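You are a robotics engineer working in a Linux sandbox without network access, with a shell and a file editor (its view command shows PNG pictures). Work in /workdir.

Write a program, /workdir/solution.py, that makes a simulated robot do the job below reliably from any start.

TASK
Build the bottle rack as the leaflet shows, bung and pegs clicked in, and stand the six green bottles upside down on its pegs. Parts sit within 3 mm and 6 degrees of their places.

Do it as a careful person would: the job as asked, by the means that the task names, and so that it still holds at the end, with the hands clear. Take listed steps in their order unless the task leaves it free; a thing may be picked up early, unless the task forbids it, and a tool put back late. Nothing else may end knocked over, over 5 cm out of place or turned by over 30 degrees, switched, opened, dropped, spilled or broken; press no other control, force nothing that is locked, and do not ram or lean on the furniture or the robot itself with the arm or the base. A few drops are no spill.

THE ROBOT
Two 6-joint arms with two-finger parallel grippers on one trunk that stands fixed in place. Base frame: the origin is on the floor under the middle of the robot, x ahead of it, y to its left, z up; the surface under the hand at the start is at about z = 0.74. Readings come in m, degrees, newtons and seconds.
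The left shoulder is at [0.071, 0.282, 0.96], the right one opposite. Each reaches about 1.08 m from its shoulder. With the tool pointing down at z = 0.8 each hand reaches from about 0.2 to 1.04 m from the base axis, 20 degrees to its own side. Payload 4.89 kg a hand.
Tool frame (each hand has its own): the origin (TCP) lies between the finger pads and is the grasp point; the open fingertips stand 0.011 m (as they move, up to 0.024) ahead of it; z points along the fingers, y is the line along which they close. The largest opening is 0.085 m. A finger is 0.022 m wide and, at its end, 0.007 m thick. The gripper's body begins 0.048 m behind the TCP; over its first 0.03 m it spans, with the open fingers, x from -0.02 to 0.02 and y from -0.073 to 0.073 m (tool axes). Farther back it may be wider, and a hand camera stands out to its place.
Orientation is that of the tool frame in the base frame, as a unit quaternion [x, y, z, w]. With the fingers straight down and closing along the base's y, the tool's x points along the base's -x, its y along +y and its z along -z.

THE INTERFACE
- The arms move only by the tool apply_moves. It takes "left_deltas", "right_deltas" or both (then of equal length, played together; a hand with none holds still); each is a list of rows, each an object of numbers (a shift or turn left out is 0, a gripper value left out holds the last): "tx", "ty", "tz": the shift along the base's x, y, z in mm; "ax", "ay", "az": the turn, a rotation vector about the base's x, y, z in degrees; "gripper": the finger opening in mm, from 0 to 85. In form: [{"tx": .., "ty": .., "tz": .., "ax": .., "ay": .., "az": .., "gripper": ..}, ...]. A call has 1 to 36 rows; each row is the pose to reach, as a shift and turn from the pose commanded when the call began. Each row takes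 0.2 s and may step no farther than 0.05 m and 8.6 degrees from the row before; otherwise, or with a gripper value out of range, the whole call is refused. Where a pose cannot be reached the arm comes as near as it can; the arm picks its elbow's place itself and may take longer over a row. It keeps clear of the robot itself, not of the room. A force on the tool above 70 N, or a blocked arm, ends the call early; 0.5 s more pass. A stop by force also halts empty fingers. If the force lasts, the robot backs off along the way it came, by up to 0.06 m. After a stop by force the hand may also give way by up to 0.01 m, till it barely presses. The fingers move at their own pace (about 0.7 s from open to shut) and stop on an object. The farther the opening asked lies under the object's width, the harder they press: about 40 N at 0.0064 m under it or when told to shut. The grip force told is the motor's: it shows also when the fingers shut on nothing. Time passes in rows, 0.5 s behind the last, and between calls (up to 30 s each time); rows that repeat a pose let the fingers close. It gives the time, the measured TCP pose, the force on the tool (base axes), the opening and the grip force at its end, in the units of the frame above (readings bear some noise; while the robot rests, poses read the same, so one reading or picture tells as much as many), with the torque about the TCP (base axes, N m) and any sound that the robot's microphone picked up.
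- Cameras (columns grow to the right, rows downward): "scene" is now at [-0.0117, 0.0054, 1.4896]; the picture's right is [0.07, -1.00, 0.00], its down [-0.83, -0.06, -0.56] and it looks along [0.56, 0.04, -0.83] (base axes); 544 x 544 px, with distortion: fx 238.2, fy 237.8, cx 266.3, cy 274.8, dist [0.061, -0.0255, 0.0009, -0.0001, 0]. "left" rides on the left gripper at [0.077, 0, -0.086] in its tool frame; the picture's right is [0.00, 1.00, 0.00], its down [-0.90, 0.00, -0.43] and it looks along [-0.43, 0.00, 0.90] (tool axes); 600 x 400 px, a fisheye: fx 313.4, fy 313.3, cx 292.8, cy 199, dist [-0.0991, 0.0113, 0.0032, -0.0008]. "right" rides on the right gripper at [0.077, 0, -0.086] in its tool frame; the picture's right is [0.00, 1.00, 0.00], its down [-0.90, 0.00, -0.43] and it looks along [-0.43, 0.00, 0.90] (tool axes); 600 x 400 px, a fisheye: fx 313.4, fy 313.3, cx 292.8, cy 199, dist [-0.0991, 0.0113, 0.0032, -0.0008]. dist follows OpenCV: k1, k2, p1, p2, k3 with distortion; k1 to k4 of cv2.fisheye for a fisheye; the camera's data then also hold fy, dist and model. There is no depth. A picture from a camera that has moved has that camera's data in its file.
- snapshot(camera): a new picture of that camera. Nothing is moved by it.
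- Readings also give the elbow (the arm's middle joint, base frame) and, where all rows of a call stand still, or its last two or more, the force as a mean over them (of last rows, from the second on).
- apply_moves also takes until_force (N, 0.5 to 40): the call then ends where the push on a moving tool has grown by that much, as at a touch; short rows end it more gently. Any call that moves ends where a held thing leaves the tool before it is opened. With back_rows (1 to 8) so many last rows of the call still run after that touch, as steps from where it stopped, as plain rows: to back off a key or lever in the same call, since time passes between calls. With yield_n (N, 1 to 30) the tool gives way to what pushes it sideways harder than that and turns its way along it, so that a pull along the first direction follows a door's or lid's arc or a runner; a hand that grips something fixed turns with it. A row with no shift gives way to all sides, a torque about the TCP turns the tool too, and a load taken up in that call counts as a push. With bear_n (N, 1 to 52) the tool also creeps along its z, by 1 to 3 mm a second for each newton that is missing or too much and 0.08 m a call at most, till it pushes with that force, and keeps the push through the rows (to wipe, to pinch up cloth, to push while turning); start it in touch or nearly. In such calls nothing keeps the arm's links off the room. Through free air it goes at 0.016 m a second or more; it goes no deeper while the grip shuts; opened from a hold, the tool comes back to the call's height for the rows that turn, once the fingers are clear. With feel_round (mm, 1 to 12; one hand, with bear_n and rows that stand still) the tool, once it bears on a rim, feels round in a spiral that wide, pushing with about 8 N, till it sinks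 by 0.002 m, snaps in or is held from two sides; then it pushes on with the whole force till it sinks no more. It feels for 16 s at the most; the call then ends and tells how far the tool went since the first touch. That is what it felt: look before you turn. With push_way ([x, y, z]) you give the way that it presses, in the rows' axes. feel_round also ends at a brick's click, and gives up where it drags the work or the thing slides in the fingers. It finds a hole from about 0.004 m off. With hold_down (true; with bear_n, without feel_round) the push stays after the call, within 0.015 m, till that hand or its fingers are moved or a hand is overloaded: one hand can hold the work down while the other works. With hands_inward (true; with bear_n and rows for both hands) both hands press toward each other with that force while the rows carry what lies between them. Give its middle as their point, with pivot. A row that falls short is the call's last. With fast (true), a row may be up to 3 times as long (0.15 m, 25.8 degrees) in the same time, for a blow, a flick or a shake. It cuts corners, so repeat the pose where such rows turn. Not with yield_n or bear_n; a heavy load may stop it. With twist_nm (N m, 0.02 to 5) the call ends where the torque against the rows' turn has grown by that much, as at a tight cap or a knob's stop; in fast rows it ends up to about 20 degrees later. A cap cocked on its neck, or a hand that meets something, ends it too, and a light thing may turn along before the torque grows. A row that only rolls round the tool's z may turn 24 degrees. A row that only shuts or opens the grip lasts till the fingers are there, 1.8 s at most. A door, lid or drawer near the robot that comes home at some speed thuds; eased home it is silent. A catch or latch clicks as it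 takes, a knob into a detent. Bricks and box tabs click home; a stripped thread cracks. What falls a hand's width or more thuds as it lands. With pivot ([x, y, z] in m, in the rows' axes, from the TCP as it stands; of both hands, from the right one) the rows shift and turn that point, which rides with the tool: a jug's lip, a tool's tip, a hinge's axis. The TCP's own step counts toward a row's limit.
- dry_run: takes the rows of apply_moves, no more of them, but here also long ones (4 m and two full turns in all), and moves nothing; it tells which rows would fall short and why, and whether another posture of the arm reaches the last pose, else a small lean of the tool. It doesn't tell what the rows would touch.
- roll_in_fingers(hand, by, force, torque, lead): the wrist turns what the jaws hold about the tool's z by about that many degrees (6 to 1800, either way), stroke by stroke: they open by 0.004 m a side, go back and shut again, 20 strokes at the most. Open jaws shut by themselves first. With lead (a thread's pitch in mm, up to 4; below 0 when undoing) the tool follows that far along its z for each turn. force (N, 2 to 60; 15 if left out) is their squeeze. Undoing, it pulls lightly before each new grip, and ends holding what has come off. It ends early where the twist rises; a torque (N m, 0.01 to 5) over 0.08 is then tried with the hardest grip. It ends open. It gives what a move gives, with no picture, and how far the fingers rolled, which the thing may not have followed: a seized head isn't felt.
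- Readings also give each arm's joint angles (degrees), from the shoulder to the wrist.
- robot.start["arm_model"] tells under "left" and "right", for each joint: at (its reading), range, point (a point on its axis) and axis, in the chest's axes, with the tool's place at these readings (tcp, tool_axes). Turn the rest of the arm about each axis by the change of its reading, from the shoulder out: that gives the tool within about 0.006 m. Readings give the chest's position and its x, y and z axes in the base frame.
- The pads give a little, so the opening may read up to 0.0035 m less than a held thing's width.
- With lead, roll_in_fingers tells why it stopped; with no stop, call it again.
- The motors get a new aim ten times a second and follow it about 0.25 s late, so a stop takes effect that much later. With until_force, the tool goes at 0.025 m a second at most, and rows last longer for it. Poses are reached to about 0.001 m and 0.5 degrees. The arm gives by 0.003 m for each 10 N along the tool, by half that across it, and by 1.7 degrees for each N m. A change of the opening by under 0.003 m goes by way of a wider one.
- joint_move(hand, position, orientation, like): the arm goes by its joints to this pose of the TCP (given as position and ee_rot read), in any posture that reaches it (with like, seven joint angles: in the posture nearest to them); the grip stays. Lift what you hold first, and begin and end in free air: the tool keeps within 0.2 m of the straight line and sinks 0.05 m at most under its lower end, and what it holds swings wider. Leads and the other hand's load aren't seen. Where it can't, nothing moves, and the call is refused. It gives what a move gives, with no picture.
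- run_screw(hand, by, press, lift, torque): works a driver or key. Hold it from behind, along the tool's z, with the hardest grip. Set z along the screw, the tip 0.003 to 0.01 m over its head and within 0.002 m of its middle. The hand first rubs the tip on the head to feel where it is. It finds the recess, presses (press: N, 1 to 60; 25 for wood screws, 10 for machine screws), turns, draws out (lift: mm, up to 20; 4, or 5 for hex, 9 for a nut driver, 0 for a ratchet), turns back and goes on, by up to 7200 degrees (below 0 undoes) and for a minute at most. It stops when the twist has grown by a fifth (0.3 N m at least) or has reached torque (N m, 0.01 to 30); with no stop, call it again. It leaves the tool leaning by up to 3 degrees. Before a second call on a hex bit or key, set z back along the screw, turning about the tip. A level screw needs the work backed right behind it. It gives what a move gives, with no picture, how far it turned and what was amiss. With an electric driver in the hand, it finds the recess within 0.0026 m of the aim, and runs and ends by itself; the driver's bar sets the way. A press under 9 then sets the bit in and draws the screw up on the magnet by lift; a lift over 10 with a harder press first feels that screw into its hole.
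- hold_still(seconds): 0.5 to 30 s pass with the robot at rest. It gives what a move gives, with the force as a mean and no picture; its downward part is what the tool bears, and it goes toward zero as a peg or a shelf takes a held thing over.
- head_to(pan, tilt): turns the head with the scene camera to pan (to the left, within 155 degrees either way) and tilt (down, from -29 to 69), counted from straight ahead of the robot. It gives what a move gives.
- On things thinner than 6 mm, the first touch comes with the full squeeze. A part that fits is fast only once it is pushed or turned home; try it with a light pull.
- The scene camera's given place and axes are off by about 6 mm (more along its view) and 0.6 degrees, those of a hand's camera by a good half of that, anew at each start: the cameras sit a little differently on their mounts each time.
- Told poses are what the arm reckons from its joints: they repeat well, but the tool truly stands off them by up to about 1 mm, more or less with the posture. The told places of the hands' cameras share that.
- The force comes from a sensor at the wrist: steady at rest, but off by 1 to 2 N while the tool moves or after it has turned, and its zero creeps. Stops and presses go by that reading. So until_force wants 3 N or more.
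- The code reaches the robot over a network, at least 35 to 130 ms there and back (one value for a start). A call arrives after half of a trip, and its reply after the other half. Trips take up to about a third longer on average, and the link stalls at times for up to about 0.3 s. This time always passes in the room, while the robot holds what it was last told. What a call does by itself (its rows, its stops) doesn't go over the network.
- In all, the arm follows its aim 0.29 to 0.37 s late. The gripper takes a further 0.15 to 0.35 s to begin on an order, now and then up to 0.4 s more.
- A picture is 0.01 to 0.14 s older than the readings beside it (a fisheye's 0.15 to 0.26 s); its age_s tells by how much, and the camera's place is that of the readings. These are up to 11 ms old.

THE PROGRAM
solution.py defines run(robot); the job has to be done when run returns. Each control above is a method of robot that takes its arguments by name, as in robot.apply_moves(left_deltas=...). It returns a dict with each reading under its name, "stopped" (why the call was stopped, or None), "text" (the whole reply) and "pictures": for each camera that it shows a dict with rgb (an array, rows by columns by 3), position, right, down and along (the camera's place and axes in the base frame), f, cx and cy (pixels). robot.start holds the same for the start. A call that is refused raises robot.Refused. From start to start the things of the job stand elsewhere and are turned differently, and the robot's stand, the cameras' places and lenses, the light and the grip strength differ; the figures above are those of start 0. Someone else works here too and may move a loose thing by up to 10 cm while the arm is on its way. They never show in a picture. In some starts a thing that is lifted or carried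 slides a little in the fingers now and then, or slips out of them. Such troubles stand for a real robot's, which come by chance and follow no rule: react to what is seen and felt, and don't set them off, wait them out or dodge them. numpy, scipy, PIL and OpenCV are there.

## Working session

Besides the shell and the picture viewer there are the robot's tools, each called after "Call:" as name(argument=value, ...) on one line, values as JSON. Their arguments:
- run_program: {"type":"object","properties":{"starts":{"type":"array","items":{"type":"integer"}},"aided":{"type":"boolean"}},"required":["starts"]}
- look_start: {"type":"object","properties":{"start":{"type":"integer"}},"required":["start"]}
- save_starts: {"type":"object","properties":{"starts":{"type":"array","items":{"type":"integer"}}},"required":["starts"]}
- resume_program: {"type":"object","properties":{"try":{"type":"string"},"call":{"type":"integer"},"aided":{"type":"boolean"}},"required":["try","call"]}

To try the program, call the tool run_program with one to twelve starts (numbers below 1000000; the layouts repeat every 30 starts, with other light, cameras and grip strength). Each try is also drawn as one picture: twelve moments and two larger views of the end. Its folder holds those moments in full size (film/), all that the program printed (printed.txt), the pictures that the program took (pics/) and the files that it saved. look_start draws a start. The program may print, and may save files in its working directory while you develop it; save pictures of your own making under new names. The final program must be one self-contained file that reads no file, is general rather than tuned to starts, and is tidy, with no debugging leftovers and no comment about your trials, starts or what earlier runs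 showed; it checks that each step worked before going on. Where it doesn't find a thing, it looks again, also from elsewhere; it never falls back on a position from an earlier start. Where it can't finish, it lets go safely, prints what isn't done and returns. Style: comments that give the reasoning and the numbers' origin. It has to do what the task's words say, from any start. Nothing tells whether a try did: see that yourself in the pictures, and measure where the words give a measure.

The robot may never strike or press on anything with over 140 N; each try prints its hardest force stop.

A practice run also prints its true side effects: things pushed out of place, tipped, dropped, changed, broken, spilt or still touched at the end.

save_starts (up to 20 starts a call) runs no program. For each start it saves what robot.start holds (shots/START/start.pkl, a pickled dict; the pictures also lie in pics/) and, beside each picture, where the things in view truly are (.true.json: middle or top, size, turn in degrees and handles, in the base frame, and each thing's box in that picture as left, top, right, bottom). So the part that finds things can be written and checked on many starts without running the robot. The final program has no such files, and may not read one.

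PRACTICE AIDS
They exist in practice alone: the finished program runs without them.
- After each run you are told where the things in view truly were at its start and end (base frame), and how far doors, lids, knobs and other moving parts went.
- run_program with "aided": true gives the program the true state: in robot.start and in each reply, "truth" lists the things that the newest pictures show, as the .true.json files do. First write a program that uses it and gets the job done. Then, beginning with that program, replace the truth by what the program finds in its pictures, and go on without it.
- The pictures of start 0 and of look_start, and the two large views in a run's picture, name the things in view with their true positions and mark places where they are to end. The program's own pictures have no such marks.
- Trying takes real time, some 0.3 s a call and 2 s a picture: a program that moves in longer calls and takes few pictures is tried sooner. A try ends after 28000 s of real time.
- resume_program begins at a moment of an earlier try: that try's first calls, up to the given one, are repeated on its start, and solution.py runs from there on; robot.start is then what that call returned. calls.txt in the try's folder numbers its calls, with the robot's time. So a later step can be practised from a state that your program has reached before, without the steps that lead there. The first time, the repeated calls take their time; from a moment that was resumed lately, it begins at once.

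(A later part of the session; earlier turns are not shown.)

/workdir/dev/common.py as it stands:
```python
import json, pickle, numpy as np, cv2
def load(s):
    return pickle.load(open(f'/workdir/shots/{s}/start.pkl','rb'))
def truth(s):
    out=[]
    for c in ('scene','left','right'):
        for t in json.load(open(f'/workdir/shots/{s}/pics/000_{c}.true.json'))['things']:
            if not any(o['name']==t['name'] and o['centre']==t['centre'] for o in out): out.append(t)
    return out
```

```bash
cd /workdir && cat src/e_arm.py src/f_bench.py
```

```text
# Moving

# What a hand holds: the thing, where it sits in the tool frame, and the opening that it keeps.
Load = namedtuple("Load", "thing held gap")


class Arm:
    """One arm: its kinematics, its camera, and moves given as poses in the base frame."""

    def __init__(self, robot, name):
        self.robot, self.name = robot, name
        self.side = 1 if name == "left" else -1
        model = robot.start["arm_model"][name]
        point, lateral = np.array(model["point"]), np.array(model["axis"][1])
        self.base = point[0] + robot.start["chest position"]
        self.upper, self.fore = (np.linalg.norm(np.cross(point[b] - point[a], lateral)) for a, b in ((1, 3), (3, 4)))
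        self.wrist_link = abs((point[6] - point[5]) @ model["axis"][5])
        self.wrist_offset = abs((point[6] - point[0]) @ lateral)
        self.tool_length = (model["tcp"] - point[5]) @ np.array(model["tool_axes"][2])
        self.pads = Thing(PADS, np.zeros(3))
        self.load = None
        self.makeshift = False      # the load is held in a way that only serves to set it down
        self.clicked = False
        self.read(robot.start)
        self.commanded = self.position, self.axes
        self.pose = pose_of(self.position, self.axes)

    def read(self, reply):
        self.position = np.array(reply[self.name + "_position"])
        self.axes = Rotation.from_quat(reply[self.name + "_ee_rot"]).as_matrix()
        self.gap = reply[self.name + "_finger_gap"]
        self.clicked |= "snap" in str(reply.get("heard"))
        if self.load:
            self.load.thing.become(self.load.held.carried(self.position, self.axes))

    def grip(self, thing, width):
        """Shut the fingers on a thing. They centre it, and their pads give by up to 3.5 mm."""
        self.fingers(0)
        if not width - 0.004 < self.gap < width + 0.003:
            raise Setback("the %s hand missed a %s" % (self.name, thing.kind.name))
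        self.load = Load(thing, thing.relative_to(self.position, self.axes), self.gap)
        self.load.held.foot[1] = 0

    def measure_load(self, view, others):
        """See how a load that hangs from the hand has slid or swung in the fingers."""
        thing, frame = self.load.thing, about("z", self.pose[3])
        guesses = [Thing(thing.kind, thing.foot - UP * slide, thing.axes).turned(
            frame @ about("y", swing) @ frame.T, self.position) for slide in (0, 0.006) for swing in (0, -5, 5)]
        spread = (1.5, 0.4, 4, 0.7, 2, 0.3) if thing.kind in (BOTTLE, RAIL) else (0.7, 0.3, 3, 0.3, 1, 0)
        seen = best_fit(guesses, [view], spread, others, blur=6, pivot=self.position, frame=frame)
        # The fingers vouch for it, so less of a match will do: its like may stand right behind it.
        if seen.match > thing.kind.least_match / 2:
            self.load = self.load._replace(held=seen.relative_to(self.position, self.axes))
            thing.become(seen)

    def has_lost_load(self, reported=False):
        if not self.load or not (reported or self.gap < self.load.gap / 2):
            return False
        self.load.thing.lost, self.load = True, None
        return True

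    def besides_load(self, things):
        return [thing for thing in things if not (self.load and thing is self.load.thing)]

    def look(self):
        view = View(self.robot.snapshot(camera=self.name)["pictures"][self.name], self.position, self.axes, self.gap)
        view.calibrate(self.pads)
        return view

    def posture(self, pose):
        """Closed-form inverse kinematics, elbow up: how much reach is left, whether the joints
        allow the pose, and spheres round the wrist and the end of the forearm."""
        axes = axes_of(pose)
        wrist = pose[:3] - self.tool_length * axes[:, 2] - self.base
        radius = max(np.hypot(wrist[0], wrist[1]), self.wrist_offset)
        heading = np.arctan2(wrist[1], wrist[0]) + self.side * np.arcsin(self.wrist_offset / radius)
        ahead = np.array([np.cos(heading), np.sin(heading), 0.0])
        inward = self.side * np.array([ahead[1], -ahead[0], 0.0])
        pitch = np.arctan2(-axes[:, 2] @ ahead, -axes[2, 2])
        link = np.cos(pitch) * ahead - np.sin(pitch) * UP
        roll = np.arctan2(link @ axes[:, 1], -link @ axes[:, 0])
        knee = wrist - self.wrist_link * link
        span = np.hypot(knee @ ahead, knee[2])
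        elbow = np.arccos(np.clip((span ** 2 - self.upper ** 2 - self.fore ** 2)
                                  / (2 * self.upper * self.fore), -1, 1))
        forearm = np.arctan2(knee @ ahead, knee[2]) + np.arctan2(
            self.upper * np.sin(elbow), self.fore + self.upper * np.cos(elbow))
        # The joints' ranges less a margin; a tool square to the arm's plane is a singularity.
        allowed = (np.degrees(elbow) < 155 and -55 < np.degrees(forearm - pitch) < 262
                   and abs(axes[:, 2] @ inward) < 0.97 and abs(np.degrees(roll)) < 165 and radius > 0.22)
        end = knee - self.wrist_offset * inward
        back = -np.sin(forearm) * ahead - np.cos(forearm) * UP
        centres = [wrist, knee, knee - 0.02 * link, (knee + end) / 2, end, end + 0.08 * back, end + 0.16 * back]
        spheres = np.c_[self.base + np.array(centres), np.full(len(centres), 0.048)]
        return self.upper + self.fore - span, allowed, spheres

    def reaches(self, pose):
        spare, allowed, _ = self.posture(pose)
        return allowed and spare >= 0.005

    def spheres(self, pose, gap, load=None):
        local = np.vstack([hand_spheres(gap)] + ([load.held.spheres()] if load else []))
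        return np.vstack([np.c_[pose[:3] + local[:, :3] @ axes_of(pose).T, local[:, 3]], self.posture(pose)[2]])

    def choose(self, options, gap, rise, things):
        """Of (cost, pose) options, the best that can be come down to by the rise without touching the things,
        or None. A quarter turn away from a relaxed wrist costs 1, and so does each 5 mm of room less than 25 mm."""
        obstacles = spheres_of(thing for thing in self.besides_load(things) if thing.kind is not PAN)
        best = np.inf, None
        for cost, pose in sorted(options, key=lambda option: option[0]):
            heading = heading_of(pose[:3] - self.base)
            pose = pose_at(pose[:3], heading + wrap(pose[3] - heading), *pose[4:])
            cost += abs(pose[3] - heading / 2) / 90
            if cost < best[0] and self.reaches(pose) and self.reaches(shifted(pose, UP * rise)):
                body = self.spheres(pose, gap)
                bulk = body[body[:, 3] > 0.01]
                # All but the fingers must stay above the rims of the pan and the trays.
                room = min(clearance(body, obstacles), (bulk[:, 2] - bulk[:, 3]).min() - TABLE_Z - PAN.height)
                cost += max(0, 0.025 - room) / 0.005
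                if room > 0.001 and cost < best[0]:
                    best = cost, pose
        return best[1]

    @staticmethod
    def line(start, end, step=0.045):
        """Poses from start to end, in steps that one row may take (0.05 m and 8.6 degrees)."""
        probes = [axes_of(pose) for pose in np.linspace(start, end, 7)]
        arc = 6 * max(angle_between(a, b) for a, b in zip(probes, probes[1:]))
        rows = int(max(1, np.ceil(np.linalg.norm(end[:3] - start[:3]) / step), np.ceil(arc / 8.0)))
        return list(np.linspace(start, end, rows + 1)[1:])

    def play(self, poses, gap=None, settle=0, **options):
        """Run through poses and stand still for settle rows. Returns True if a touch that was asked for ended it."""
        poses = list(poses) + [poses[-1]] * settle
        if angle_between(axes_of(poses[0]), self.commanded[1]) > 8.5:
            poses.insert(0, self.pose)
        for first in range(0, len(poses), 36):
            part, rows = poses[first:first + 36], []
            for pose in part:
                turn = Rotation.from_matrix(axes_of(pose) @ self.commanded[1].T).as_rotvec(degrees=True)
                values = np.r_[(pose[:3] - self.commanded[0]) * 1000, turn]
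                rows.append(dict(zip(("tx", "ty", "tz", "ax", "ay", "az"), values.tolist())))
            if gap is not None and first == 0:
                rows[0]["gripper"] = float(np.clip(gap * 1000, 0, 85))
            reply = self.robot.apply_moves(**{self.name + "_deltas": rows}, **options)
            self.read(reply)
            stopped, short = reply["stopped"] or "", "out of reach" in reply["text"]
            if stopped or short or "bear_n" in options:
                # Rows count from the commanded pose, which the robot resets in these cases.
                self.pose = min([self.pose] + part, key=lambda pose: angle_between(axes_of(pose), self.axes))
                self.take_measured_pose()
            else:
                self.pose, self.commanded = part[-1], (part[-1][:3], axes_of(part[-1]))
            if self.has_lost_load("left the tool" in stopped):
                raise Setback("the %s hand's load slipped out" % self.name)
            if "as was asked" in stopped:
                return True
            if stopped or (short and np.linalg.norm(self.position - part[-1][:3]) > 0.01):
                raise Setback(stopped or "the %s arm fell short" % self.name)
        return False

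    def take_measured_pose(self):
        self.pose = np.r_[self.position, self.pose[3:]]
        self.commanded = self.position, self.axes

    def move(self, pose, step=0.035, **options):
        return self.play(self.line(self.pose, pose, step), **options)

    def lift(self, height, **options):
        self.move(shifted(self.pose, UP * height), 0.015, **options)

    def move_exactly(self, pose, **options):
        """Move through free air, and take out what earlier stops have left of an offset."""
        for _ in range(2):
            self.move(pose, 0.02, settle=2, **options)
            if np.linalg.norm(self.position - pose[:3]) < 0.0006 and angle_between(axes_of(pose), self.axes) < 0.4:
                break
            self.take_measured_pose()

    def lower(self, pose, force):
        """Go gently toward a pose until something resists. Returns by how much the hand stays above it."""
        for _ in range(4):
            height = self.position[2]
            touched = self.move(pose, 0.005, settle=1, until_force=force)
            # A glancing touch ends the call as well, so only a stop without headway counts.
            if not touched or height - self.position[2] < 0.003 or self.position[2] - pose[2] < 0.002:
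                break
        return self.position[2] - pose[2]

    def fingers(self, gap):
        self.play([self.pose], gap=gap, settle=1)

    def release(self, gap):
        self.load = None
        self.fingers(gap)
        self.take_measured_pose()

    def within_reach(self, pose):
        """The pose, drawn in toward the arm's base as far as its reach demands."""
        inward = unit((self.base - pose[:3]) * [1, 1, 0])
        for _ in range(8):
            lack = 0.004 - self.posture(pose)[0]
            if lack <= 0:
                break
            pose = shifted(pose, (lack + 0.001) * inward)
        return pose

    def travel(self, goal, things, gap=None, lowest=0.0):
        """Go up, across and down, at the least height that clears the things well, and come to rest."""
        start, things = self.pose, self.besides_load(things)
        across = [start] + self.line(start, goal, 0.04)
        obstacles, loose = spheres_of(things), spheres_of(thing for thing in things if thing.kind is not LEAFLET)
        # Loose things may have been shifted by 0.1 m since they were seen, so a long way allows for that.
        slack = min(0.1, apart(start, goal) / 2)
        lowest, best = max(lowest, min(start[2], goal[2])), (-np.inf, None)
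        for height in np.arange(lowest, max(1.22, lowest + 0.01), 0.015):
            level = [self.within_reach(shifted(pose, UP * max(0, height - pose[2]))) for pose in across]
            body = np.vstack([self.spheres(pose, max(self.gap, gap or 0), self.load) for pose in level])
            room = min(clearance(body, obstacles), clearance(body, loose, slack),
                       (body[:, 2] - body[:, 3]).min() - TABLE_Z - 0.01)
            if room > best[0] + 0.002:
                best = room, level
            if room > 0.015:
                break
        poses = []
        for a, b in zip([start] + best[1], best[1] + [goal]):
            if not np.allclose(a, b):
                poses += self.line(a, b)
        self.play(poses or [goal], gap=gap, settle=2)
        self.take_measured_pose()


# Keeping track of what is where

# What there is to find. Things with a colour of their own come first, as they hide parts of the others.
COUNTS = {BOTTLE: 6, PEG: 6, PAN: 1, LEAFLET: 1, RAIL: 2, BUNG: 1}
SAFE_Z = 1.11                         # the fingers pass 0.08 m over the leaflet, which is the tallest thing
# Places from which every part of the table is seen at least twice; each hand ends out of the other's way.
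SURVEY = {"left": ((0.72, 0.35), (0.47, 0.15), (0.42, 0.5)),
          "right": ((0.72, -0.2), (0.72, -0.45), (0.47, -0.1), (0.42, -0.5))}


class Seat:
    """A place in the rack, given on the thing in another seat, and the thing that is known to be in it."""

    def __init__(self, kind, base=None, offset=(0, 0, 0), axes=np.eye(3)):
        self.kind, self.base, self.local = kind, base, Thing(kind, offset, axes)
        self.thing = None

    def wanted(self):
        return self.local.carried(self.base.thing.foot, self.base.thing.axes)

    def holds(self, thing):
        """Whether a thing is in this seat. A rail between its ribs and a bottle round its peg have some
        1 mm of play and are off by 8 mm or more otherwise, which leaves room for the errors of measuring."""
        if thing is None or thing.kind is not self.kind or self.base.thing is None:
            return False
        ends = [(0.13, 0, 0), (-0.13, 0, 0)] if self.kind is RAIL else [UP * self.kind.height * 0.7]
        off = cdist(thing.at(ends), self.wanted().at(ends)).min(1).max()
        return off < (0.008 if self.kind is BOTTLE else 0.004) and abs(thing.tilt - self.local.tilt) < 9


class Bench:
    """What is believed to stand where, and the looking that keeps it true."""

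    def __init__(self, arms):
        self.arms, self.things, self.homes = arms, [], []
        self.doubted, self.surveys = set(), 0
        self.pan = Seat(PAN)
        rails = [Seat(RAIL, self.pan, offset) for offset in RAIL_SEATS]
        pegs = [[Seat(PEG, rail, (x, 0, PEG_SEAT_Z)) for x in STUDS] for rail in rails]
        bottles = [[Seat(BOTTLE, peg, UP * (BOTTLE_SEAT_Z + BOTTLE.height), about("x", 180)) for peg in row]
                   for row in pegs]
        self.steps = {"the bung": [Seat(BUNG, self.pan, BUNG_SEAT)],
                      "the first rail": rails[:1], "the second rail": rails[1:],
                      "the first row of pegs": pegs[0], "the second row of pegs": pegs[1],
                      "the first row of bottles": bottles[0], "the second row of bottles": bottles[1]}
        self.seats = [seat for step in self.steps.values() for seat in step]

    def besides(self, thing):
        return [other for other in self.things if other is not thing]

    def loose(self):
        fixed = [seat.thing for seat in self.seats] + [arm.load.thing for arm in self.arms if arm.load]
        return [thing for thing in self.things if thing not in fixed]

    def missing(self):
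        counts = {kind: count - sum(thing.kind is kind for thing in self.things) for kind, count in COUNTS.items()}
        return {kind: count for kind, count in counts.items() if count}

    def update(self, thing, measured):
        """Take a new measure of a thing; what is seated on it goes along."""
        thing.become(measured)
        for seat in self.seats:
            if seat.thing and seat.base.thing is thing:
                self.update(seat.thing, seat.wanted())

    def make_way_for(self, worker=None):
        """Take the other hands aside; one with a load stays over the table."""
        for arm in self.arms:
            x, y, slant = (self.pan.thing.foot[0], 0.4, arm.pose[4]) if arm.load else (0.42, 0.5, 0)
            aside = arm.within_reach(pose_at((x, arm.side * y, SAFE_Z), 0, slant))
            if arm is not worker and np.linalg.norm(arm.position - aside[:3]) > 0.01:
                arm.travel(aside, self.things)

    def survey(self):
        """Look over the whole table with both hands, from other places each time."""
        ahead, yaw = ((0, 0), (0.1, 40), (-0.06, -40))[self.surveys % 3]
        views = []
        for arm in self.arms:
            if self.surveys:
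                self.make_way_for(arm)
            own = []
            for x, y in SURVEY[arm.name]:
                arm.travel(arm.within_reach(pose_at((x + ahead, y, SAFE_Z), yaw)), self.things, 0.085, SAFE_Z)
                own.append(arm.look())
            if not arm.pads.convincing:
                arm.pads = max(arm.pads, seeming_pads(own), key=lambda pads: pads.convincing)
                for view in own:
                    view.calibrate(arm.pads)
            views += own
        self.surveys += 1
        self.review(views, REACH)
        self.homes += [copy.copy(thing) for thing in self.loose() if thing.tilt < 1
                       and thing.foot[2] < TABLE_Z + 2 * FLOOR]

    def inspect(self, point):
        """Look at a place from three sides with a free hand, and at the whole table if something stays missing."""
        arm = min(self.arms, key=lambda arm: (bool(arm.load), apart(arm.position, point)))
        point, views = np.r_[point[:2], TABLE_Z], []
        self.make_way_for(arm)
        for side in (-60, 0, 60):
            aims = [pose_at(point, heading_of(point - arm.base) + side * share, slant)
                    for share in (1, 0.6) for slant in (-10, 0, 10, 20, 30)]
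            # From 0.36 m the picture takes in the whole pan, at about 1 mm a pixel.
            options = [(abs(aim[4]) / 10 + abs(aim[3] - aims[0][3]) / 8 + 20 * distance,
                        shifted(aim, -axes_of(aim) @ (CAMERA_AT + CAMERA_ALONG * distance)))
                       for aim in aims for distance in (0.36, 0.42, 0.48)]
            pose = arm.choose(options, 0.085, 0, self.things)
            if pose is not None:
                arm.travel(pose, self.things, 0.085)
                views.append(arm.look())
        if len(views) > 1:
            self.review(views, np.r_[point[:2] - 0.3, point[:2] + 0.3])
        if self.missing() and not any(arm.load for arm in self.arms):
            self.survey()

    def review(self, views, area):
        """Bring the beliefs in line with pictures of an area: drop what is not there, find what is missing."""
        loose = self.loose()
        for thing in sorted(self.things, key=lambda thing: (thing.kind in ROUND, thing.kind is RAIL)):
            within = all(area[:2] < thing.foot[:2]) and all(thing.foot[:2] < area[2:])
            if within and thing.kind is not LEAFLET and (thing in loose or thing.kind is RAIL):
                seen = fit(thing, views, (3, 3, 0, 0, 0, 1), self.besides(thing), 2.5 if thing.kind is RAIL else 4)
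                if seen.seen > 1 and seen.certain and thing.tilt < 1:
                    self.update(thing, seen)
                elif seen.seen > 1.3 and thing in loose:
                    self.things.remove(thing)
        for kind, count in self.missing().items():
            drains = [drain_of(thing) for thing in self.things if thing.kind is PAN]
            for thing in find(kind, views, area, self.things + drains, count):
                self.things.append(self.take_pan(thing, views) if kind is PAN else thing)
        for seat in self.seats:
            if seat.thing is None and seat.kind in (RAIL, BOTTLE):
                seat.thing = next(filter(seat.holds, self.loose()), None)

    def take_pan(self, found, views):
        """Turn the pan's x toward its drain, which its outline does not tell. A pan that has been
        shifted keeps its way round, and its drain may be hidden by then."""
        ways = [Thing(PAN, found.foot, found.axes @ about("z", turn)) for turn in (0, 180)]
        if self.pan.thing:
            self.update(self.pan.thing, min(ways, key=lambda way: angle_between(way.axes, self.pan.thing.axes)))
        else:
            self.pan.thing = max(ways, key=lambda way: fit(drain_of(way), views, (2, 2, 0, 0, 0, 0), self.things).match)
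        return self.pan.thing

    def confirm(self, target, view):
        """Measure the target, if any, anew in a close picture, and see that the things round it are still there."""
        gone = [thing for thing in self.loose() if thing.kind in ROUND and thing is not target
                and apart(thing.foot, view.tool[0]) < 0.3 and view.lacks(thing, self.besides(thing))]
        if target:
            seen = refit(target, view, self.besides(target))
            if seen.seen > 0.25 and seen.convincing:
                self.update(target, seen)
            elif seen.seen > 0.25:
                gone.insert(0, target)
        # What is doubted a second time has just been upheld by three pictures, which outvote this one.
        gone = [thing for thing in gone if thing not in self.doubted]
        self.doubted.update(gone)
        if gone:
            raise Setback("a %s is not where it was seen" % gone[0].kind.name)
```

```bash
cd /workdir && cat src/g_job.py
```

```text
# Ways to take and to put things

Grip = namedtuple("Grip", "width opening rise poses")
LEANING = 20                          # a thing that tilts more has to be stood up first


def standing_grasps(thing, width, floor, lead, slants):
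    """Grasps from above, with the pads' lowest corner at floor over the thing's foot and its axis
    crossing the pads by lead ahead of the TCP. The first of the slants is preferred."""
    for cost, slant in enumerate(slants):
        sine, cosine = np.sin(np.radians(slant)), np.cos(np.radians(slant))
        point = thing.along(floor + (fingertip(width) - lead) * cosine + 0.011 * abs(sine))
        for yaw in range(0, 360, 180 if thing.kind is RAIL else 10):
            axes = thing.axes @ axes_of(pose_at(point, yaw, slant))
            yield 2 * cost, pose_of(point - lead * axes[:, 2], axes)


def steepest_slants(kind):
    """Between which slants a hand can stand a thing on the table; beyond them its camera or body comes too low."""
    most = {BUNG: 40, PEG: 50}.get(kind, 60)
    return -most - 10, most


def lying_grasps(thing, width, height):
    """Grasps across a fallen thing, at a height along its axis, that point toward its foot as
    far as can be. A thing as thin as a peg only reaches into the lowest corner of the pads."""
    point = thing.along(height)
    for yaw in (0, 180):
        for slant in range(-150, 151, 5):
            axes = thing.axes @ axes_of(pose_at(point, yaw, slant))
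            sine, cosine = axes[2, 0], -axes[2, 2]
            left_over = abs(slant - np.clip(slant, *steepest_slants(thing.kind)))
            # The palm needs 40 degrees to clear a bottle's shoulder, and a bottle must be stood quite upright.
            if cosine > 0.5 and (thing.kind is not BOTTLE or abs(slant) >= 40 and not left_over):
                inset = min(0.018, (point[2] - thing.lowest - 0.002) / (cosine + abs(sine)))
                inside = -np.sign(sine) * max(0.0, 0.011 - inset), 0, fingertip(width) - inset
                yield abs(slant) / 15 + left_over / 2, pose_of(point - axes @ inside, axes)


def grip_for(thing):
    """The width at which a thing is taken, the opening to come with, the rise from which the fingers
    clear it, and the (cost, pose) options."""
    if thing.tilt > LEANING and thing.kind in ROUND:
        width, opening, rise, height = {BUNG: (0.022, 0.04, 0.04, 0.0085),     # by its flange
                                        PEG: (0.015, 0.036, 0.05, 0.038),
                                        BOTTLE: (0.056, 0.074, 0.08, 0.07)}[thing.kind]
        return Grip(width, opening, rise, list(lying_grasps(thing, width, height)))
    # The slant takes the palm off the top of a peg or bottle, and gives the camera a view of its foot.
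    width, opening, rise, *how = {BUNG: (0.0125, 0.04, 0.04, 0.0125, 0.012, (0, 15, 25)),      # by its knob
                                  RAIL: (0.046, 0.054, 0.05, 0.007, 0.016, (0, 15, -15)),
                                  PEG: (0.015, 0.04, 0.065, 0.034, 0.0, (25, 15, 35)),
                                  BOTTLE: (0.026, 0.06, 0.05, 0.1265, 0.007, (30,))}[thing.kind]  # by its neck
    return Grip(width, opening, rise, list(standing_grasps(thing, width, *how)) if thing.tilt < 45 else [])


def placings(load, wanted, cost=0.0):
    """The (cost, pose) options that bring a load to where it is wanted, as it sits in the fingers now."""
    for turn in range(0, 360, 180 if wanted.kind is RAIL else 10):
        pose = pose_of(wanted.foot, wanted.axes @ about("z", turn) @ load.held.axes.T)
        pose[4] = np.clip(pose[4], *steepest_slants(wanted.kind))
        yield cost, shifted(pose, -axes_of(pose) @ load.held.foot)


# The job


class Job:
    """Works through the leaflet one move at a time. Each move is chosen from what the hands hold
    and the seats lack, so after a setback the work goes on from whatever state the pictures show."""

    def __init__(self, robot):
        self.robot = robot
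        self.arms = self.left, self.right = Arm(robot, "left"), Arm(robot, "right")
        self.bench = Bench(self.arms)
        self.focus = None             # the place of the latest work
        self.misfits = set()          # (thing, seat) pairs that went home without a click
        self.push = 15                # N; twice what a click takes

    def build(self):
        setbacks, troubled, most_done = 0, False, 0
        while True:
            empty = [[seat for seat in step if seat.thing is None] for step in self.bench.steps.values()]
            done = len(self.bench.seats) - sum(map(len, empty))
            if done > most_done:
                setbacks, most_done = 0, done
                self.bench.doubted.clear()
            try:
                if troubled:
                    self.recover()
                    troubled = False
                elif self.bench.missing() and self.bench.surveys < 2:
                    self.bench.survey()
                elif any(empty):
                    self.advance(next(filter(None, empty)))
                else:
                    return
            except (Setback, self.robot.Refused) as setback:
                print("Setback: %s." % setback)
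                setbacks, troubled = setbacks + 1, True
                if setbacks > 7:
                    return

    def recover(self):
        """Let what fell come to rest, free the empty hands, and see how things stand."""
        reply = self.robot.hold_still(seconds=3)
        for arm in self.arms:
            arm.read(reply)
            arm.take_measured_pose()
            arm.has_lost_load()
        for thing in [thing for thing in self.bench.things if thing.lost]:
            self.bench.things.remove(thing)
            self.focus = thing.middle
        for arm in self.arms:
            if not arm.load:
                if arm.gap < 0.08:
                    arm.release(arm.gap + 0.015)
                if abs(arm.pose[5]) > 45:
                    arm.move(shifted(arm.pose, (0, arm.side * 0.08, 0)))
        if self.focus is None:
            self.bench.survey()
        else:
            self.bench.inspect(self.focus)

    def advance(self, seats):
        """Make the next move toward filling one of these seats, the farthest first."""
        if PAN in self.bench.missing():
            raise Setback("the pan is not in sight")
        seats = sorted(seats, key=lambda seat: -apart(seat.wanted().foot, self.right.base))

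        def seats_for(thing):
            return [seat for seat in seats if seat.kind is thing.kind and (thing, seat) not in self.misfits]

        useless = [arm for arm in self.arms if arm.load and (arm.makeshift or not seats_for(arm.load.thing))]
        if useless:
            self.set_down(useless[0])
        elif self.right.load:
            seat = seats_for(self.right.load.thing)[0]
            {BUNG: self.click_in, RAIL: self.lay_rail, PEG: self.click_in, BOTTLE: self.stand_on_peg}[seat.kind](seat)
        elif self.left.load:
            self.hand_over()
        else:
            self.fetch(seats[0].kind, list(filter(seats_for, self.bench.loose())))

    def approach(self, arm, target, options, gap, rise):
        """Bring the hand by the rise over the best of the poses that options() gives, with room to open
        to the gap, and measure the target and the load from there. Returns that pose as corrected."""
        self.bench.make_way_for(arm)
        for _ in range(3):
            pose = arm.choose(options(), gap, rise, self.bench.besides(target))
            if pose is None:
                raise Setback("the %s hand has no room or no reach" % arm.name)
            self.focus = pose[:3]
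            arm.travel(shifted(pose, UP * rise), self.bench.things, None if arm.load else gap)
            view = arm.look()
            if arm.load:
                arm.measure_load(view, self.bench.besides(arm.load.thing))
            self.bench.confirm(target, view)
            corrected = min((option for _, option in options() if apart(option, pose) < 0.03), default=pose,
                            key=lambda option: angle_between(axes_of(option), axes_of(pose)))
            corrected[3] = pose[3] + wrap(corrected[3] - pose[3])
            if apart(corrected, pose) < 0.006:
                return corrected
        raise Setback("the measures under the %s hand do not settle" % arm.name)

    def fetch(self, kind, things):
        """Pick up one of the things, fallen ones first since they may lie in the way, then the nearest.
        What the hand that needs it cannot reach, the other one takes, to bring it within reach."""
        user, helper = self.arms if kind is BOTTLE else self.arms[::-1]
        for thing in sorted(things, key=lambda thing: (thing.tilt < 1, apart(thing.foot, self.bench.pan.thing.foot))):
            grip = grip_for(thing)
            for arm in (user, helper):
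                if arm.choose(grip.poses, grip.opening, grip.rise, self.bench.besides(thing)) is not None:
                    pose = self.approach(arm, thing, lambda: grip_for(thing).poses, grip.opening, grip.rise)
                    if arm.lower(pose, 8) > 0.005:
                        raise Setback("something is in the way of the %s hand" % arm.name)
                    arm.makeshift = arm is helper or (thing.tilt > LEANING and kind in ROUND)
                    arm.grip(thing, grip.width)
                    arm.lift(grip.rise)
                    return
        if self.misfits and not things:
            self.misfits.clear()
            self.push = min(self.push + 5, 30)
        raise Setback("no %s that fits is within sight and reach" % kind.name)

    def set_down(self, arm):
        """Stand the load on a free place where one of its kind has stood."""
        thing = arm.load.thing
        others = spheres_of(self.bench.besides(thing))
        homes = [home for home in self.bench.homes
                 if home.kind is thing.kind and clearance(home.spheres(), others) > 0.005]
        if thing.kind is BOTTLE and thing.tilt > 150:
            homes = [Thing(BOTTLE, home.along(BOTTLE.height), about("x", 180)) for home in homes]
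        start = arm.position

        def options():
            return [option for home in homes for option in placings(arm.load, home, 5 * apart(home.foot, start))]

        opening = arm.load.gap + 0.018
        pose = self.approach(arm, None, options, opening, 0.04)
        if arm.lower(shifted(pose, -UP * 0.003), 4) > 0.02:
            raise Setback("something is in the way of a %s" % thing.kind.name)
        arm.release(opening)
        support = min(homes, key=lambda home: apart(home.foot, thing.foot))
        thing.become(Thing(thing.kind, np.r_[thing.foot[:2], support.foot[2]], support.axes))
        arm.lift(0.06)

    def click_in(self, seat):
        """Press the bung or a peg home. Pegs look alike but do not each catch on every stud, so one that goes
        down in silence is drawn off again. One that stays high has missed: the chamfers take in 2 mm."""
        arm, thing = self.right, self.right.load.thing
        for nudge in ((0, 0), (0.002, 0), (-0.002, 0), (0, 0.002), (0, -0.002)):
            pose = self.approach(arm, seat.base.thing, lambda: placings(arm.load, seat.wanted()), 0.035, 0.05)
            arm.clicked = False
            arm.move_exactly(shifted(pose, about("z", pose[3]) @ (*nudge, 0.013)))      # studs are 9 mm high
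            arm.play([arm.pose], settle=12, bear_n=self.push, push_way=[0, 0, -1])
            if arm.clicked:
                self.let_go_in(seat, 0.035)
                return
            home = arm.position[2] - pose[2] < 0.004
            arm.lift(0.03)
            if home:
                self.misfits.add((thing, seat))
                return
        arm.makeshift = True
        raise Setback("a %s does not go into its seat" % thing.kind.name)

    def let_go_in(self, seat, opening):
        seat.thing = self.right.load.thing
        self.right.release(opening)
        seat.thing.become(seat.wanted())
        self.right.lift(0.05, settle=1)

    def lay_rail(self, seat):
        """Lower a rail between its ribs, whose chamfers take in 3 mm. It counts as seated once pictures show it so."""
        arm, rail = self.right, self.right.load.thing
        pose = self.approach(arm, seat.base.thing, lambda: placings(arm.load, seat.wanted()), 0.056, 0.04)
        arm.move_exactly(shifted(pose, UP * 0.017))
        if arm.lower(shifted(pose, -UP * 0.003), 8) > 0.012:
            raise Setback("something is in the way of a rail")
        arm.release(0.056)
        rail.become(seat.wanted())
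        arm.lift(0.04)
        self.bench.inspect(self.bench.pan.thing.foot)
        if seat.thing is None:
            raise Setback("a rail has not gone down between its ribs")

    def hand_over(self):
        """Pass a bottle from the left hand to the right, level and above the tops of those on the rack. Both
        hands close vertically, since the bottle's weight would turn it between pads that closed sideways."""
        left, right, bottle = self.left, self.right, self.left.load.thing
        # Over the table, within the left arm's reach, and 20 degrees off the right wrist's singularity.
        self.focus = place = np.array([np.clip(self.bench.pan.thing.foot[0], 0.52, 0.6), 0.1, 1.02])
        right.travel(pose_at(place + (0, -0.37, 0.04), 0, 30), self.bench.things, 0.085)
        left.travel(pose_at(place + UP * 0.1, 110, 30), self.bench.things)
        left.move(pose_at(place, 180, 30, 90))
        right.move(pose_at(bottle.along(-0.068), 0, 30, 90), settle=2)
        seen = fit(bottle, [right.look()], (2, 5, 1, 1, 0, 4), blur=8, pivot=left.position)
        if not seen.convincing:
            raise Setback("the bottle in the left hand is not where it should be")
        bottle.become(seen)
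        right.move_exactly(pose_at(bottle.along(0.012), 0, 30, 90))
        right.makeshift = False
        right.grip(bottle, 0.056)
        left.release(0.06)
        left.move(shifted(left.pose, (0, 0.08, 0)))
        self.bench.make_way_for(right)
        right.move(pose_at(place + (0, -0.17, 0.09), 0, 30))

    def stand_on_peg(self, seat):
        """Lower a bottle over its peg until its mouth is felt to land, and see that it stays when let go."""
        arm, bottle = self.right, self.right.load.thing
        pose = self.approach(arm, seat.base.thing, lambda: placings(arm.load, seat.wanted()), 0.068, 0.09)
        arm.move_exactly(shifted(pose, UP * 0.076))      # the peg reaches 67 mm into the bottle
        arm.lower(shifted(pose, -UP * 0.012), 6)
        if not -0.010 < arm.position[2] - pose[2] < 0.012:
            arm.move(shifted(pose, UP * 0.09), 0.01)
            raise Setback("a bottle has not landed on the foot of its peg")
        self.let_go_in(seat, 0.068)
        if arm.look().lacks(bottle, self.bench.besides(bottle)):
            seat.thing, bottle.lost = None, True
            raise Setback("a bottle has not stayed on its peg")

    def finish(self):
        """Put down what the hands hold, take them clear, and tell how far the job got."""
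        for arm in self.arms:
            for way in (self.set_down, self.set_down, self.set_down_below):
                with contextlib.suppress(Setback, self.robot.Refused):
                    if arm.load:
                        way(arm)
        with contextlib.suppress(Setback, self.robot.Refused):
            self.bench.make_way_for()
        undone = [name for name, seats in self.bench.steps.items() if not all(seat.thing for seat in seats)]
        print("Not done: %s." % ", ".join(undone) if undone else "The rack is built and holds the six bottles.")

    @staticmethod
    def set_down_below(arm):
        arm.lower(shifted(arm.pose, UP * (TABLE_Z - arm.load.thing.lowest)), 4)
        arm.release(arm.load.gap + 0.018)


def run(robot):
    job = Job(robot)
    job.build()
    job.finish()
```

```bash
cd /workdir && cat dev/mock.py
```

```text
"""closed-loop stand-in for the robot: crude pictures and contact rules, to catch coding and planning errors"""
exec(open('/workdir/dev/lab.py').read())
import common,io,contextlib,traceback
G=globals(); REAL={k:G[k] for k in('fit','find','seeming_pads','View')}
def radius_at(kind,h):
    P={BUNG:[(0,6.5),(6.9,6.5),(7,11),(10,11),(10.1,6),(24,6)],PEG:[(0,15),(12,15),(12.1,7.5),(66,7.5),(80,3)],BOTTLE:[(0,28),(85,28),(97,26),(106,22),(115,17),(123,14),(128,13),(150,13)]}[kind]
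    return np.interp(h*1000,*zip(*P))/1000
class Mock:
    class Refused(Exception): pass
    def __init__(s,n,seed=0,slips=0,moves=0,render=True):
        s.rng=rng=np.random.default_rng(seed*100+n); s.start=common.load(n); s.render=render
        s.T=[true_thing(t) for t in common.truth(n)]; s.pan=s.T[0]
        pegs=[t for t in s.T if t.kind is PEG]
        for t,k in zip(pegs,rng.permutation(6)): t.slot=STUDS[k%3]
        for dx in np.arange(0.2,0.4,0.01):
            leaf=Thing(LEAFLET,s.pan.foot+(dx,rng.uniform(-.09,.09),0),about('z',rng.uniform(-12,12)))
            if clearance(leaf.spheres(),spheres_of(s.T))>0.03: break
        s.T.append(leaf); s.leaf=leaf
        rail=[t for t in s.T if t.kind is RAIL][0]; B=np.array([t.foot for t in s.T if t.kind is BOTTLE and t.foot[2]>0.742])
        s.trays=[(rail.foot[0],rail.foot[1]-0.08),tuple((B.max(0)+B.min(0))[:2]/2)]
        s.table=(min(t.foot[0]-(0.17 if t.kind is RAIL else 0.11 if t.kind is PAN else 0.04) for t in s.T),min(t.foot[1] for t in s.T)-0.06,1.3,0.7)
        for t in s.T: t.on=None; t.latched=False
        for t in s.T[1:-1]: t.foot[2]=s.floor(t.foot,t)
        s.arm={h:Arm(s,h) for h in('left','right')}
        s.P={h:(a.position,a.axes) for h,a in s.arm.items()}; s.g={'left':.085,'right':.085}; s.held={}
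        s.t=0; s.calls=0; s.pics=0; s.log=[]; s.heard=None; s.minroom=(1,)
        s.camerr={h:(rng.normal(0,0.002,3),Rotation.from_rotvec(rng.normal(0,0.2,3),degrees=True).as_matrix()) for h in s.P}
        s.slip_at=set(rng.integers(1,110,slips)); s.move_at=set(rng.integers(8,50,moves)); s.carries=0; s.rays={}
    def say(s,*a): s.log.append(' '.join(map(str,(s.calls,)+a)))
    def floor(s,p,me=None):
        z=0.74
        if any(abs(p[0]-x)<0.16 and abs(p[1]-y)<0.128 for x,y in s.trays): z=0.744
        for t in s.T:
            l=(np.r_[p[:2],t.foot[2]]-t.foot)@t.axes
            if t is me or t.foot[2]>0.76: continue
            if t.kind is PAN and abs(l[0])<0.148 and abs(l[1])<0.1: z=max(z,0.744)
            if t.kind is RAIL and abs(l[0])<0.132 and abs(l[1])<0.023: z=max(z,t.foot[2]+0.014)
        return z
    def rep(s,text='',stopped=None):
        r=dict(stopped=stopped,text=text,time_s=s.t,pictures={})
        if s.heard: r['heard']=s.heard; s.heard=None
        for h,(p,R) in s.P.items(): r.update({h+'_position':list(p),h+'_ee_rot':Rotation.from_matrix(R).as_quat(),h+'_finger_gap':s.g[h]})
        return r
    def hold_still(s,seconds): s.t+=seconds; s.calls+=1; return s.rep()
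    def snapshot(s,camera):
        s.pics+=1; s.calls+=1
        if s.pics in s.move_at: s.meddle(camera)
        r=s.rep(); p,R=s.P[camera]; d=dict(s.start['pictures'][camera])
        A=np.array([[0,1,0],[-0.903,0,-0.4298],[-0.4298,0,0.903]]).T
        d.update(position=p+R@CAMERA_AT,right=R@A[:,0],down=R@A[:,1],along=R@A[:,2]); r['pictures']={camera:d}
        if not s.render: return r
        v=REAL['View'].__new__(REAL['View']); e,E=s.camerr[camera]; v.origin=p+R@(CAMERA_AT+e); v.axes=R@E@A
        v.focal=np.array([d['f'],d['fy']])*2; v.centre=np.array([d['cx'],d['cy']])*2+.5; v.distortion=np.r_[np.array(d['dist'])[::-1],1.0]
        if camera not in s.rays:
            u=(np.dstack(np.meshgrid(np.arange(600),np.arange(400)))-[d['cx'],d['cy']])/[d['f'],d['fy']]; rd=np.linalg.norm(u,axis=2)+1e-9
            th=np.linspace(0,1.5,200); a=np.interp(rd,th*np.polyval(v.distortion,th**2),th); s.rays[camera]=np.float32(np.dstack([u*(np.sin(a)/rd)[...,None],np.cos(a)]))
        w=s.rays[camera]@np.float32(v.axes.T); k=(0.74-v.origin[2])/np.minimum(w[...,2],-1e-3); X,Y=v.origin[0]+k*w[...,0],v.origin[1]+k*w[...,1]
        im=np.full((400,600,3),(110,100,90),np.uint8); a=s.table; im[(X>a[0])&(Y>a[1])&(X<a[2])&(Y<a[3])]=(70,100,140)
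        for x,y in s.trays: im[(abs(X-x)<0.16)&(abs(Y-y)<0.128)]=(150,150,152)
        im=cv2.resize(im,None,fx=2,fy=2)
        C={PAN:(225,220,212),DRAIN:(20,20,20),RAIL:(85,85,92),BUNG:(22,22,24),PEG:(170,40,30),BOTTLE:(60,105,45),LEAFLET:(215,210,200)}
        def paint(piece,c): cv2.fillPoly(im,[np.int32(v.project(v.rim(piece)[0])*16)],c,shift=4)
        for t in sorted(s.T+[drain_of(s.pan)],key=lambda t:({PAN:0,DRAIN:1,LEAFLET:2,RAIL:3 if t.foot[2]<0.77 else 5}.get(t.kind,4),-np.linalg.norm(t.middle-v.origin))):
            if unit(t.middle-v.origin)@v.axes[:,2]>0.25:
                for i,q in enumerate(t.kind.pieces): paint(t.at(q),(45,45,50) if t.kind is RAIL and i else C[t.kind])
        for q in hand_pieces(s.g[camera])[2:]: paint(p+(q*[.9,.95,1]-[0,0,.004])@R.T,(12,12,12))
        for q in PADS.pieces: paint(p+(q+[0,np.sign(q[0,1])*(s.g[camera]/2-0.0425),fingertip(s.g[camera])-fingertip(0.085)])@R.T,(25,25,25))
        im=cv2.GaussianBlur(np.float32(cv2.resize(im,(600,400),interpolation=cv2.INTER_AREA)),(0,0),0.7)
        d['rgb']=np.uint8(np.clip(im+s.rng.normal(0,2,im.shape),0,255)); s.lastpic=d['rgb']; return r
    def scatter(s,t,centre,reach,make):
        for i in range(300):
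            xy=centre[:2]+s.rng.uniform(-1,1,2)*(reach+i*0.0005); n=make(xy); a=s.table
            if a[0]+.03<xy[0] and a[1]+.03<xy[1]<a[3] and np.hypot(*xy)<1.05 and clearance(n.spheres(),spheres_of(o for o in s.T if o is not t and not(t.kind is PAN and o.on) and not (o.kind is PAN and t.kind in(PEG,BUNG) and n.tilt>1)))>0.002: return s.carry(t,n)
    def carry(s,t,n):
        riders=[(o,o.relative_to(t.foot,t.axes)) for o in s.T if o.on is t]; t.become(n)
        for o,l in riders: s.carry(o,l.carried(t.foot,t.axes))
    def meddle(s,h):
        t=min((t for t in s.T[:-1] if not t.on and t not in [x for x,_ in s.held.values()]),key=lambda t:apart(t.foot,s.P[h][0])); f=t.foot
        s.scatter(t,t.foot,0.07,lambda xy:Thing(t.kind,np.r_[xy,0.74 if t.kind is PAN else t.foot[2]-s.floor(t.foot,t)+s.floor(xy,t)],t.axes)); s.say('EVENT moved',t.kind.name,(t.foot-f).round(3))
    def topple(s,t,reach):
        tilt={BOTTLE:90,PEG:98,BUNG:s.rng.choice([57,110]),RAIL:0}[t.kind]
        def make(xy):
            A=about('ZY',[t.yaw+s.rng.normal(0,5) if t.kind is RAIL else s.rng.uniform(0,360),tilt]); n=Thing(t.kind,np.r_[xy,1]-A[:,2]*t.kind.height/2,A)
            n.foot[2]+=max(s.floor(n.along(k*t.kind.height),t) for k in(0,.3,.6,1))-n.lowest; return n
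        s.scatter(t,t.middle,reach,make)
    def support(s,t):
        """(height at which the lowest point lands, what it is seated on, seated pose)"""
        if t.kind is BUNG and t.tilt<10:
            d=apart(t.foot,s.pan.at(BUNG_SEAT))
            if d<0.002: return 0.745,s.pan,Thing(BUNG,s.pan.at(BUNG_SEAT))
            if d<0.015: return 0.752,None,None
        if t.kind is RAIL:
            for o in RAIL_SEATS:
                w=Thing(RAIL,s.pan.at(o),s.pan.axes@about('z',180*(abs(wrap(t.yaw-s.pan.yaw))>90))); d=max(apart(t.at((x,0,0)),w.at((x,0,0))) for x in(.13,-.13))
                if d<0.004: return 0.744,s.pan,w
                if d<0.03: return 0.752,None,None
        if t.kind is PEG and t.tilt<10:
            for r in s.T:
                for x in STUDS if r.kind is RAIL else ():
                    d=apart(t.foot,r.at((x,0,0))); t.fits=x==t.slot
                    if d<0.002: return r.foot[2]+0.014,r,Thing(PEG,r.at((x,0,0.014)))
                    if d<0.018: return r.foot[2]+0.023,None,None
        if t.kind is BOTTLE and t.tilt>170:
            for p in s.T:
                d=apart(t.along(0.15),p.foot)
                if p.kind is PEG and p.tilt<5 and d<0.005: return p.foot[2]+0.013,p,Thing(BOTTLE,p.along(0.163),about('x',180))
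                if p.kind is PEG and p.tilt<5 and d<0.016: return p.foot[2]+0.08,None,None
        return s.floor(t.middle,t),None,None
    def setpose(s,h,p,R):
        s.P[h]=(p,R)
        if h in s.held: t,l=s.held[h]; t.become(l.carried(p,R))
    def let_go(s,h,slip=False):
        t,_=s.held.pop(h)
        if any(t is x for x,_ in s.held.values()): return
        z,on,w=s.support(t); drop=t.lowest-z
        if on and t.kind in(RAIL,BOTTLE): t.become(w); t.on=on
        elif t.latched: pass
        elif (t.tilt<20 or t.tilt>175) and (drop<0.008 or (slip and drop<0.06 and s.rng.random()<0.3)):
            t.axes=about('z',t.yaw) if t.tilt<90 else about('x',180); t.foot=t.foot+UP*(z-t.lowest)
        else: s.topple(t,0.06 if slip else 0.01)
        if not t.on: s.say('EVENT slip' if slip else 'let go',t.kind.name,'drop %.3f'%drop,'->',t.middle.round(3),'tilt',round(t.tilt),'yaw',round(t.yaw))
    def fingers(s,h,g):
        p,R=s.P[h]
        if h in s.held and g>s.g[h]: s.let_go(h)
        if g>=s.g[h] or h in s.held: s.g[h]=max(g,s.g[h]); return
        best=(g,None)
        for t in s.T[1:-1]:
            l=t.relative_to(p,R)
            if t.kind is RAIL: H=np.array([0.005,0.01,0.013]); W=H*0+0.046
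            else: H=np.arange(0,t.kind.height,0.001); W=2*radius_at(t.kind,H)
            Q=l.foot+H[:,None]*l.axes[:,2]; ok=(abs(Q[:,0])<0.011)&(Q[:,2]<fingertip(W))&(Q[:,2]>fingertip(W)-0.0375)&(abs(Q[:,1])<s.g[h]/2)
            if ok.any() and W[ok].max()>best[0]: best=(W[ok].max(),t,l,Q[ok][:,1].mean())
        s.g[h]=best[0]
        if best[1]:
            _,t,l,y=best; l.foot[1]-=y; s.held[h]=(t,l)
            if t.on: s.say('BAD took a seated',t.kind.name)
            t.on=None
            if abs(y)>0.003: s.say('off-centre grasp',t.kind.name,round(y*1000,1))
    def check(s,h,p0,R0):
        p,R=s.P[h]; a=s.arm[h]; pose=pose_of(p,R@about('x',1e-3)); spare,ok,_=a.posture(pose)
        if spare<0 or not ok: s.say('BAD posture',h,pose.round(2),round(spare,3),ok)
        body=a.spheres(pose,s.g[h]); mine=[t for t,_ in s.held.values()]; o='left' if h=='right' else 'right'
        if np.abs(a.posture(pose)[2]-a.posture(pose_of(p0,R0@about('x',1e-3)))[2]).max()>0.11: s.say('BAD jump',h,pose.round(2))
        for t in s.T:
            if t in mine or t.kind is PAN: continue
            l=t.relative_to(p,R); between=min(np.linalg.norm(l.along(k)[:2]) for k in np.linspace(0,t.kind.height,16))<0.06 and abs(l.middle[1])<0.008
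            c=clearance(body,t.spheres())+0.008*between
            if c<s.minroom[0] and not between: s.minroom=(round(c,4),t.kind.name,s.calls)
            if c<-0.001: s.say('BAD hit',h,t.kind.name,round(c,3),pose.round(2))
            if h in s.held and t.kind is not RAIL:
                m=s.held[h][0]; c=clearance(m.spheres(),t.spheres())
                if c<-0.002 and not(m.kind is BOTTLE and t.kind is PEG and apart(m.middle,t.foot)<0.01): s.say('BAD load hit',m.kind.name,t.kind.name,round(c,3))
        low=min((p+q@R.T)[:,2].min() for q in hand_pieces(s.g[h])[:2])-s.floor(p,*([s.held[h][0]] if h in s.held else [min(s.T[1:],key=lambda t:apart(t.foot,p))]))
        if clearance(body,s.arm[o].spheres(pose_of(s.P[o][0],s.P[o][1]@about('x',1e-3)),s.g[o]))<0.03: s.say('BAD arms close')
        return low
    def apply_moves(s,left_deltas=None,right_deltas=None,until_force=None,bear_n=None,**kw):
        s.calls+=1; h,rows=('left',left_deltas) if left_deltas else ('right',right_deltas)
        assert len(rows)<=36; s.t+=0.2*len(rows)+0.7; p0,R0=s.P[h]; slip=None
        if h in s.held and len(s.held)==1 and len(rows)>3 and not bear_n and not s.held[h][0].latched:
            s.carries+=1
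            if s.carries in s.slip_at: slip=s.rng.integers(len(rows))
            elif s.slip_at and s.rng.random()<0.05 and not until_force and abs(R0[2,1])<0.3:
                t,l=s.held[h]; n=Thing(t.kind,t.foot-UP*s.rng.uniform(.002,.005),t.axes).turned(Rotation.from_rotvec(R0[:,1]*s.rng.normal(0,1.5),degrees=True).as_matrix(),p0); s.held[h]=(t,n.relative_to(p0,R0))
        for i,r in enumerate(rows):
            p=p0+np.array([r[k] for k in('tx','ty','tz')])/1000; R=Rotation.from_rotvec([r[k] for k in('ax','ay','az')],degrees=True).as_matrix()@R0
            was=s.P[h]; assert np.linalg.norm(p-was[0])<=0.05 and angle_between(R,was[1])<=8.6,(p-was[0],angle_between(R,was[1]))
            s.setpose(h,p,R)
            if 'gripper' in r: s.fingers(h,r['gripper']/1000)
            sunk=-s.check(h,*was) if not(np.allclose(p,was[0]) and np.allclose(R,was[1])) else 0
            if h in s.held and not s.held[h][0].latched: sunk=max(sunk,s.support(s.held[h][0])[0]-s.held[h][0].lowest)
            if sunk>0.0005 and until_force: s.setpose(h,p+UP*sunk,R); return s.rep(stopped='stopped as was asked')
            if sunk>0.002 and p[2]<was[0][2]-1e-5: s.say('BAD rammed',h,round(sunk,3))
            if i==slip: s.let_go(h,True); s.g[h]=0; return s.rep(stopped='the held thing left the tool')
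        if bear_n:
            t=s.held[h][0]; z,on,w=s.support(t); s.setpose(h,p+UP*(z-t.lowest),R)
            if on and (t.kind is BUNG or t.fits): s.heard='snap'; t.latched=True; t.on=on; s.held[h]=(t,w.relative_to(*s.P[h])); t.become(w)
            if not on: s.say('press missed')
        return s.rep()
def blind(m):
    """replace the vision by the truth plus noise"""
    class V:
        def __init__(s,pic,tcp,axes,gap): s.tool=tcp,axes
        def calibrate(s,p): pass
        def lacks(s,t,o): return not any(x.kind is t.kind and apart(x.middle,t.middle)<0.02 for x in m.T)
    def noisy(t,like=None):
        A=t.axes if t.kind not in ROUND else axes_along(t.axes[:,2])
        if like is not None and t.kind in ROUND: A=Rotation.align_vectors([t.axes[:,2]],[like.axes[:,2]])[0].as_matrix()@like.axes
        elif like is not None and abs(wrap(like.yaw-t.yaw))>90: A=A@about('z',180)
        n=Thing(t.kind,t.foot+np.r_[m.rng.normal(0,0.0003,2),0],A); n.match,n.seen=0.95,2; return n
    def fit(g,views,*a,**k):
        for t in m.T+[drain_of(m.pan)]:
            if t.kind is g.kind and np.linalg.norm(t.middle-g.middle)<0.012 and t.axes[:,2]@g.axes[:,2]>0.98: return noisy(t,g)
        n=Thing(g.kind,g.foot,g.axes); n.seen=2; return n
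    def find(kind,views,area,others,count=1):
        return [noisy(t) for t in m.T if t.kind is kind and all(area[:2]<t.middle[:2]) and all(t.middle[:2]<area[2:]) and not any(o.kind is kind and apart(o.middle,t.middle)<0.015 for o in others)][:count]
    def pads(v): n=Thing(PADS,np.zeros(3)); n.match=1; return n
    G.update(fit=fit,find=find,seeming_pads=pads,View=V)
def trial(n,seed=0,slips=0,moves=0,render=False,verbose=True):
    m=Mock(n,seed,slips,moves,render); G.update(REAL)
    if not render: blind(m)
    G['print_']=print; G['print']=lambda *a: m.say('>>',*a); t0=time.time()
    try: run(m)
    except Exception: m.say('CRASH',traceback.format_exc())
    finally: del G['print']
    ok=all(t.on for t in m.T[1:-1]); bad=sum('BAD' in l for l in m.log)
    print(n,seed,'OK ' if ok else 'FAIL','bad',bad,'time %.0f calls %d pics %d cpu %.0f'%(m.t,m.calls,m.pics,time.time()-t0),'minroom',*m.minroom,flush=True)
    if verbose or bad or not ok:
        last=None
        for l in m.log[:-1 if ok else None]:
            if l.split()[:4]!=last: print('     ',l)
            last=l.split()[:4]
    return m
if __name__=='__main__':
    import warnings; warnings.filterwarnings('ignore')
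    a=dict(starts='range(30)',seed='0',slips='0',moves='0',render='0',verbose='1'); a.update(x.split('=') for x in sys.argv[1:]); a={k:eval(v) for k,v in a.items()}
    for n in a.pop('starts'): trial(n,**a)
```

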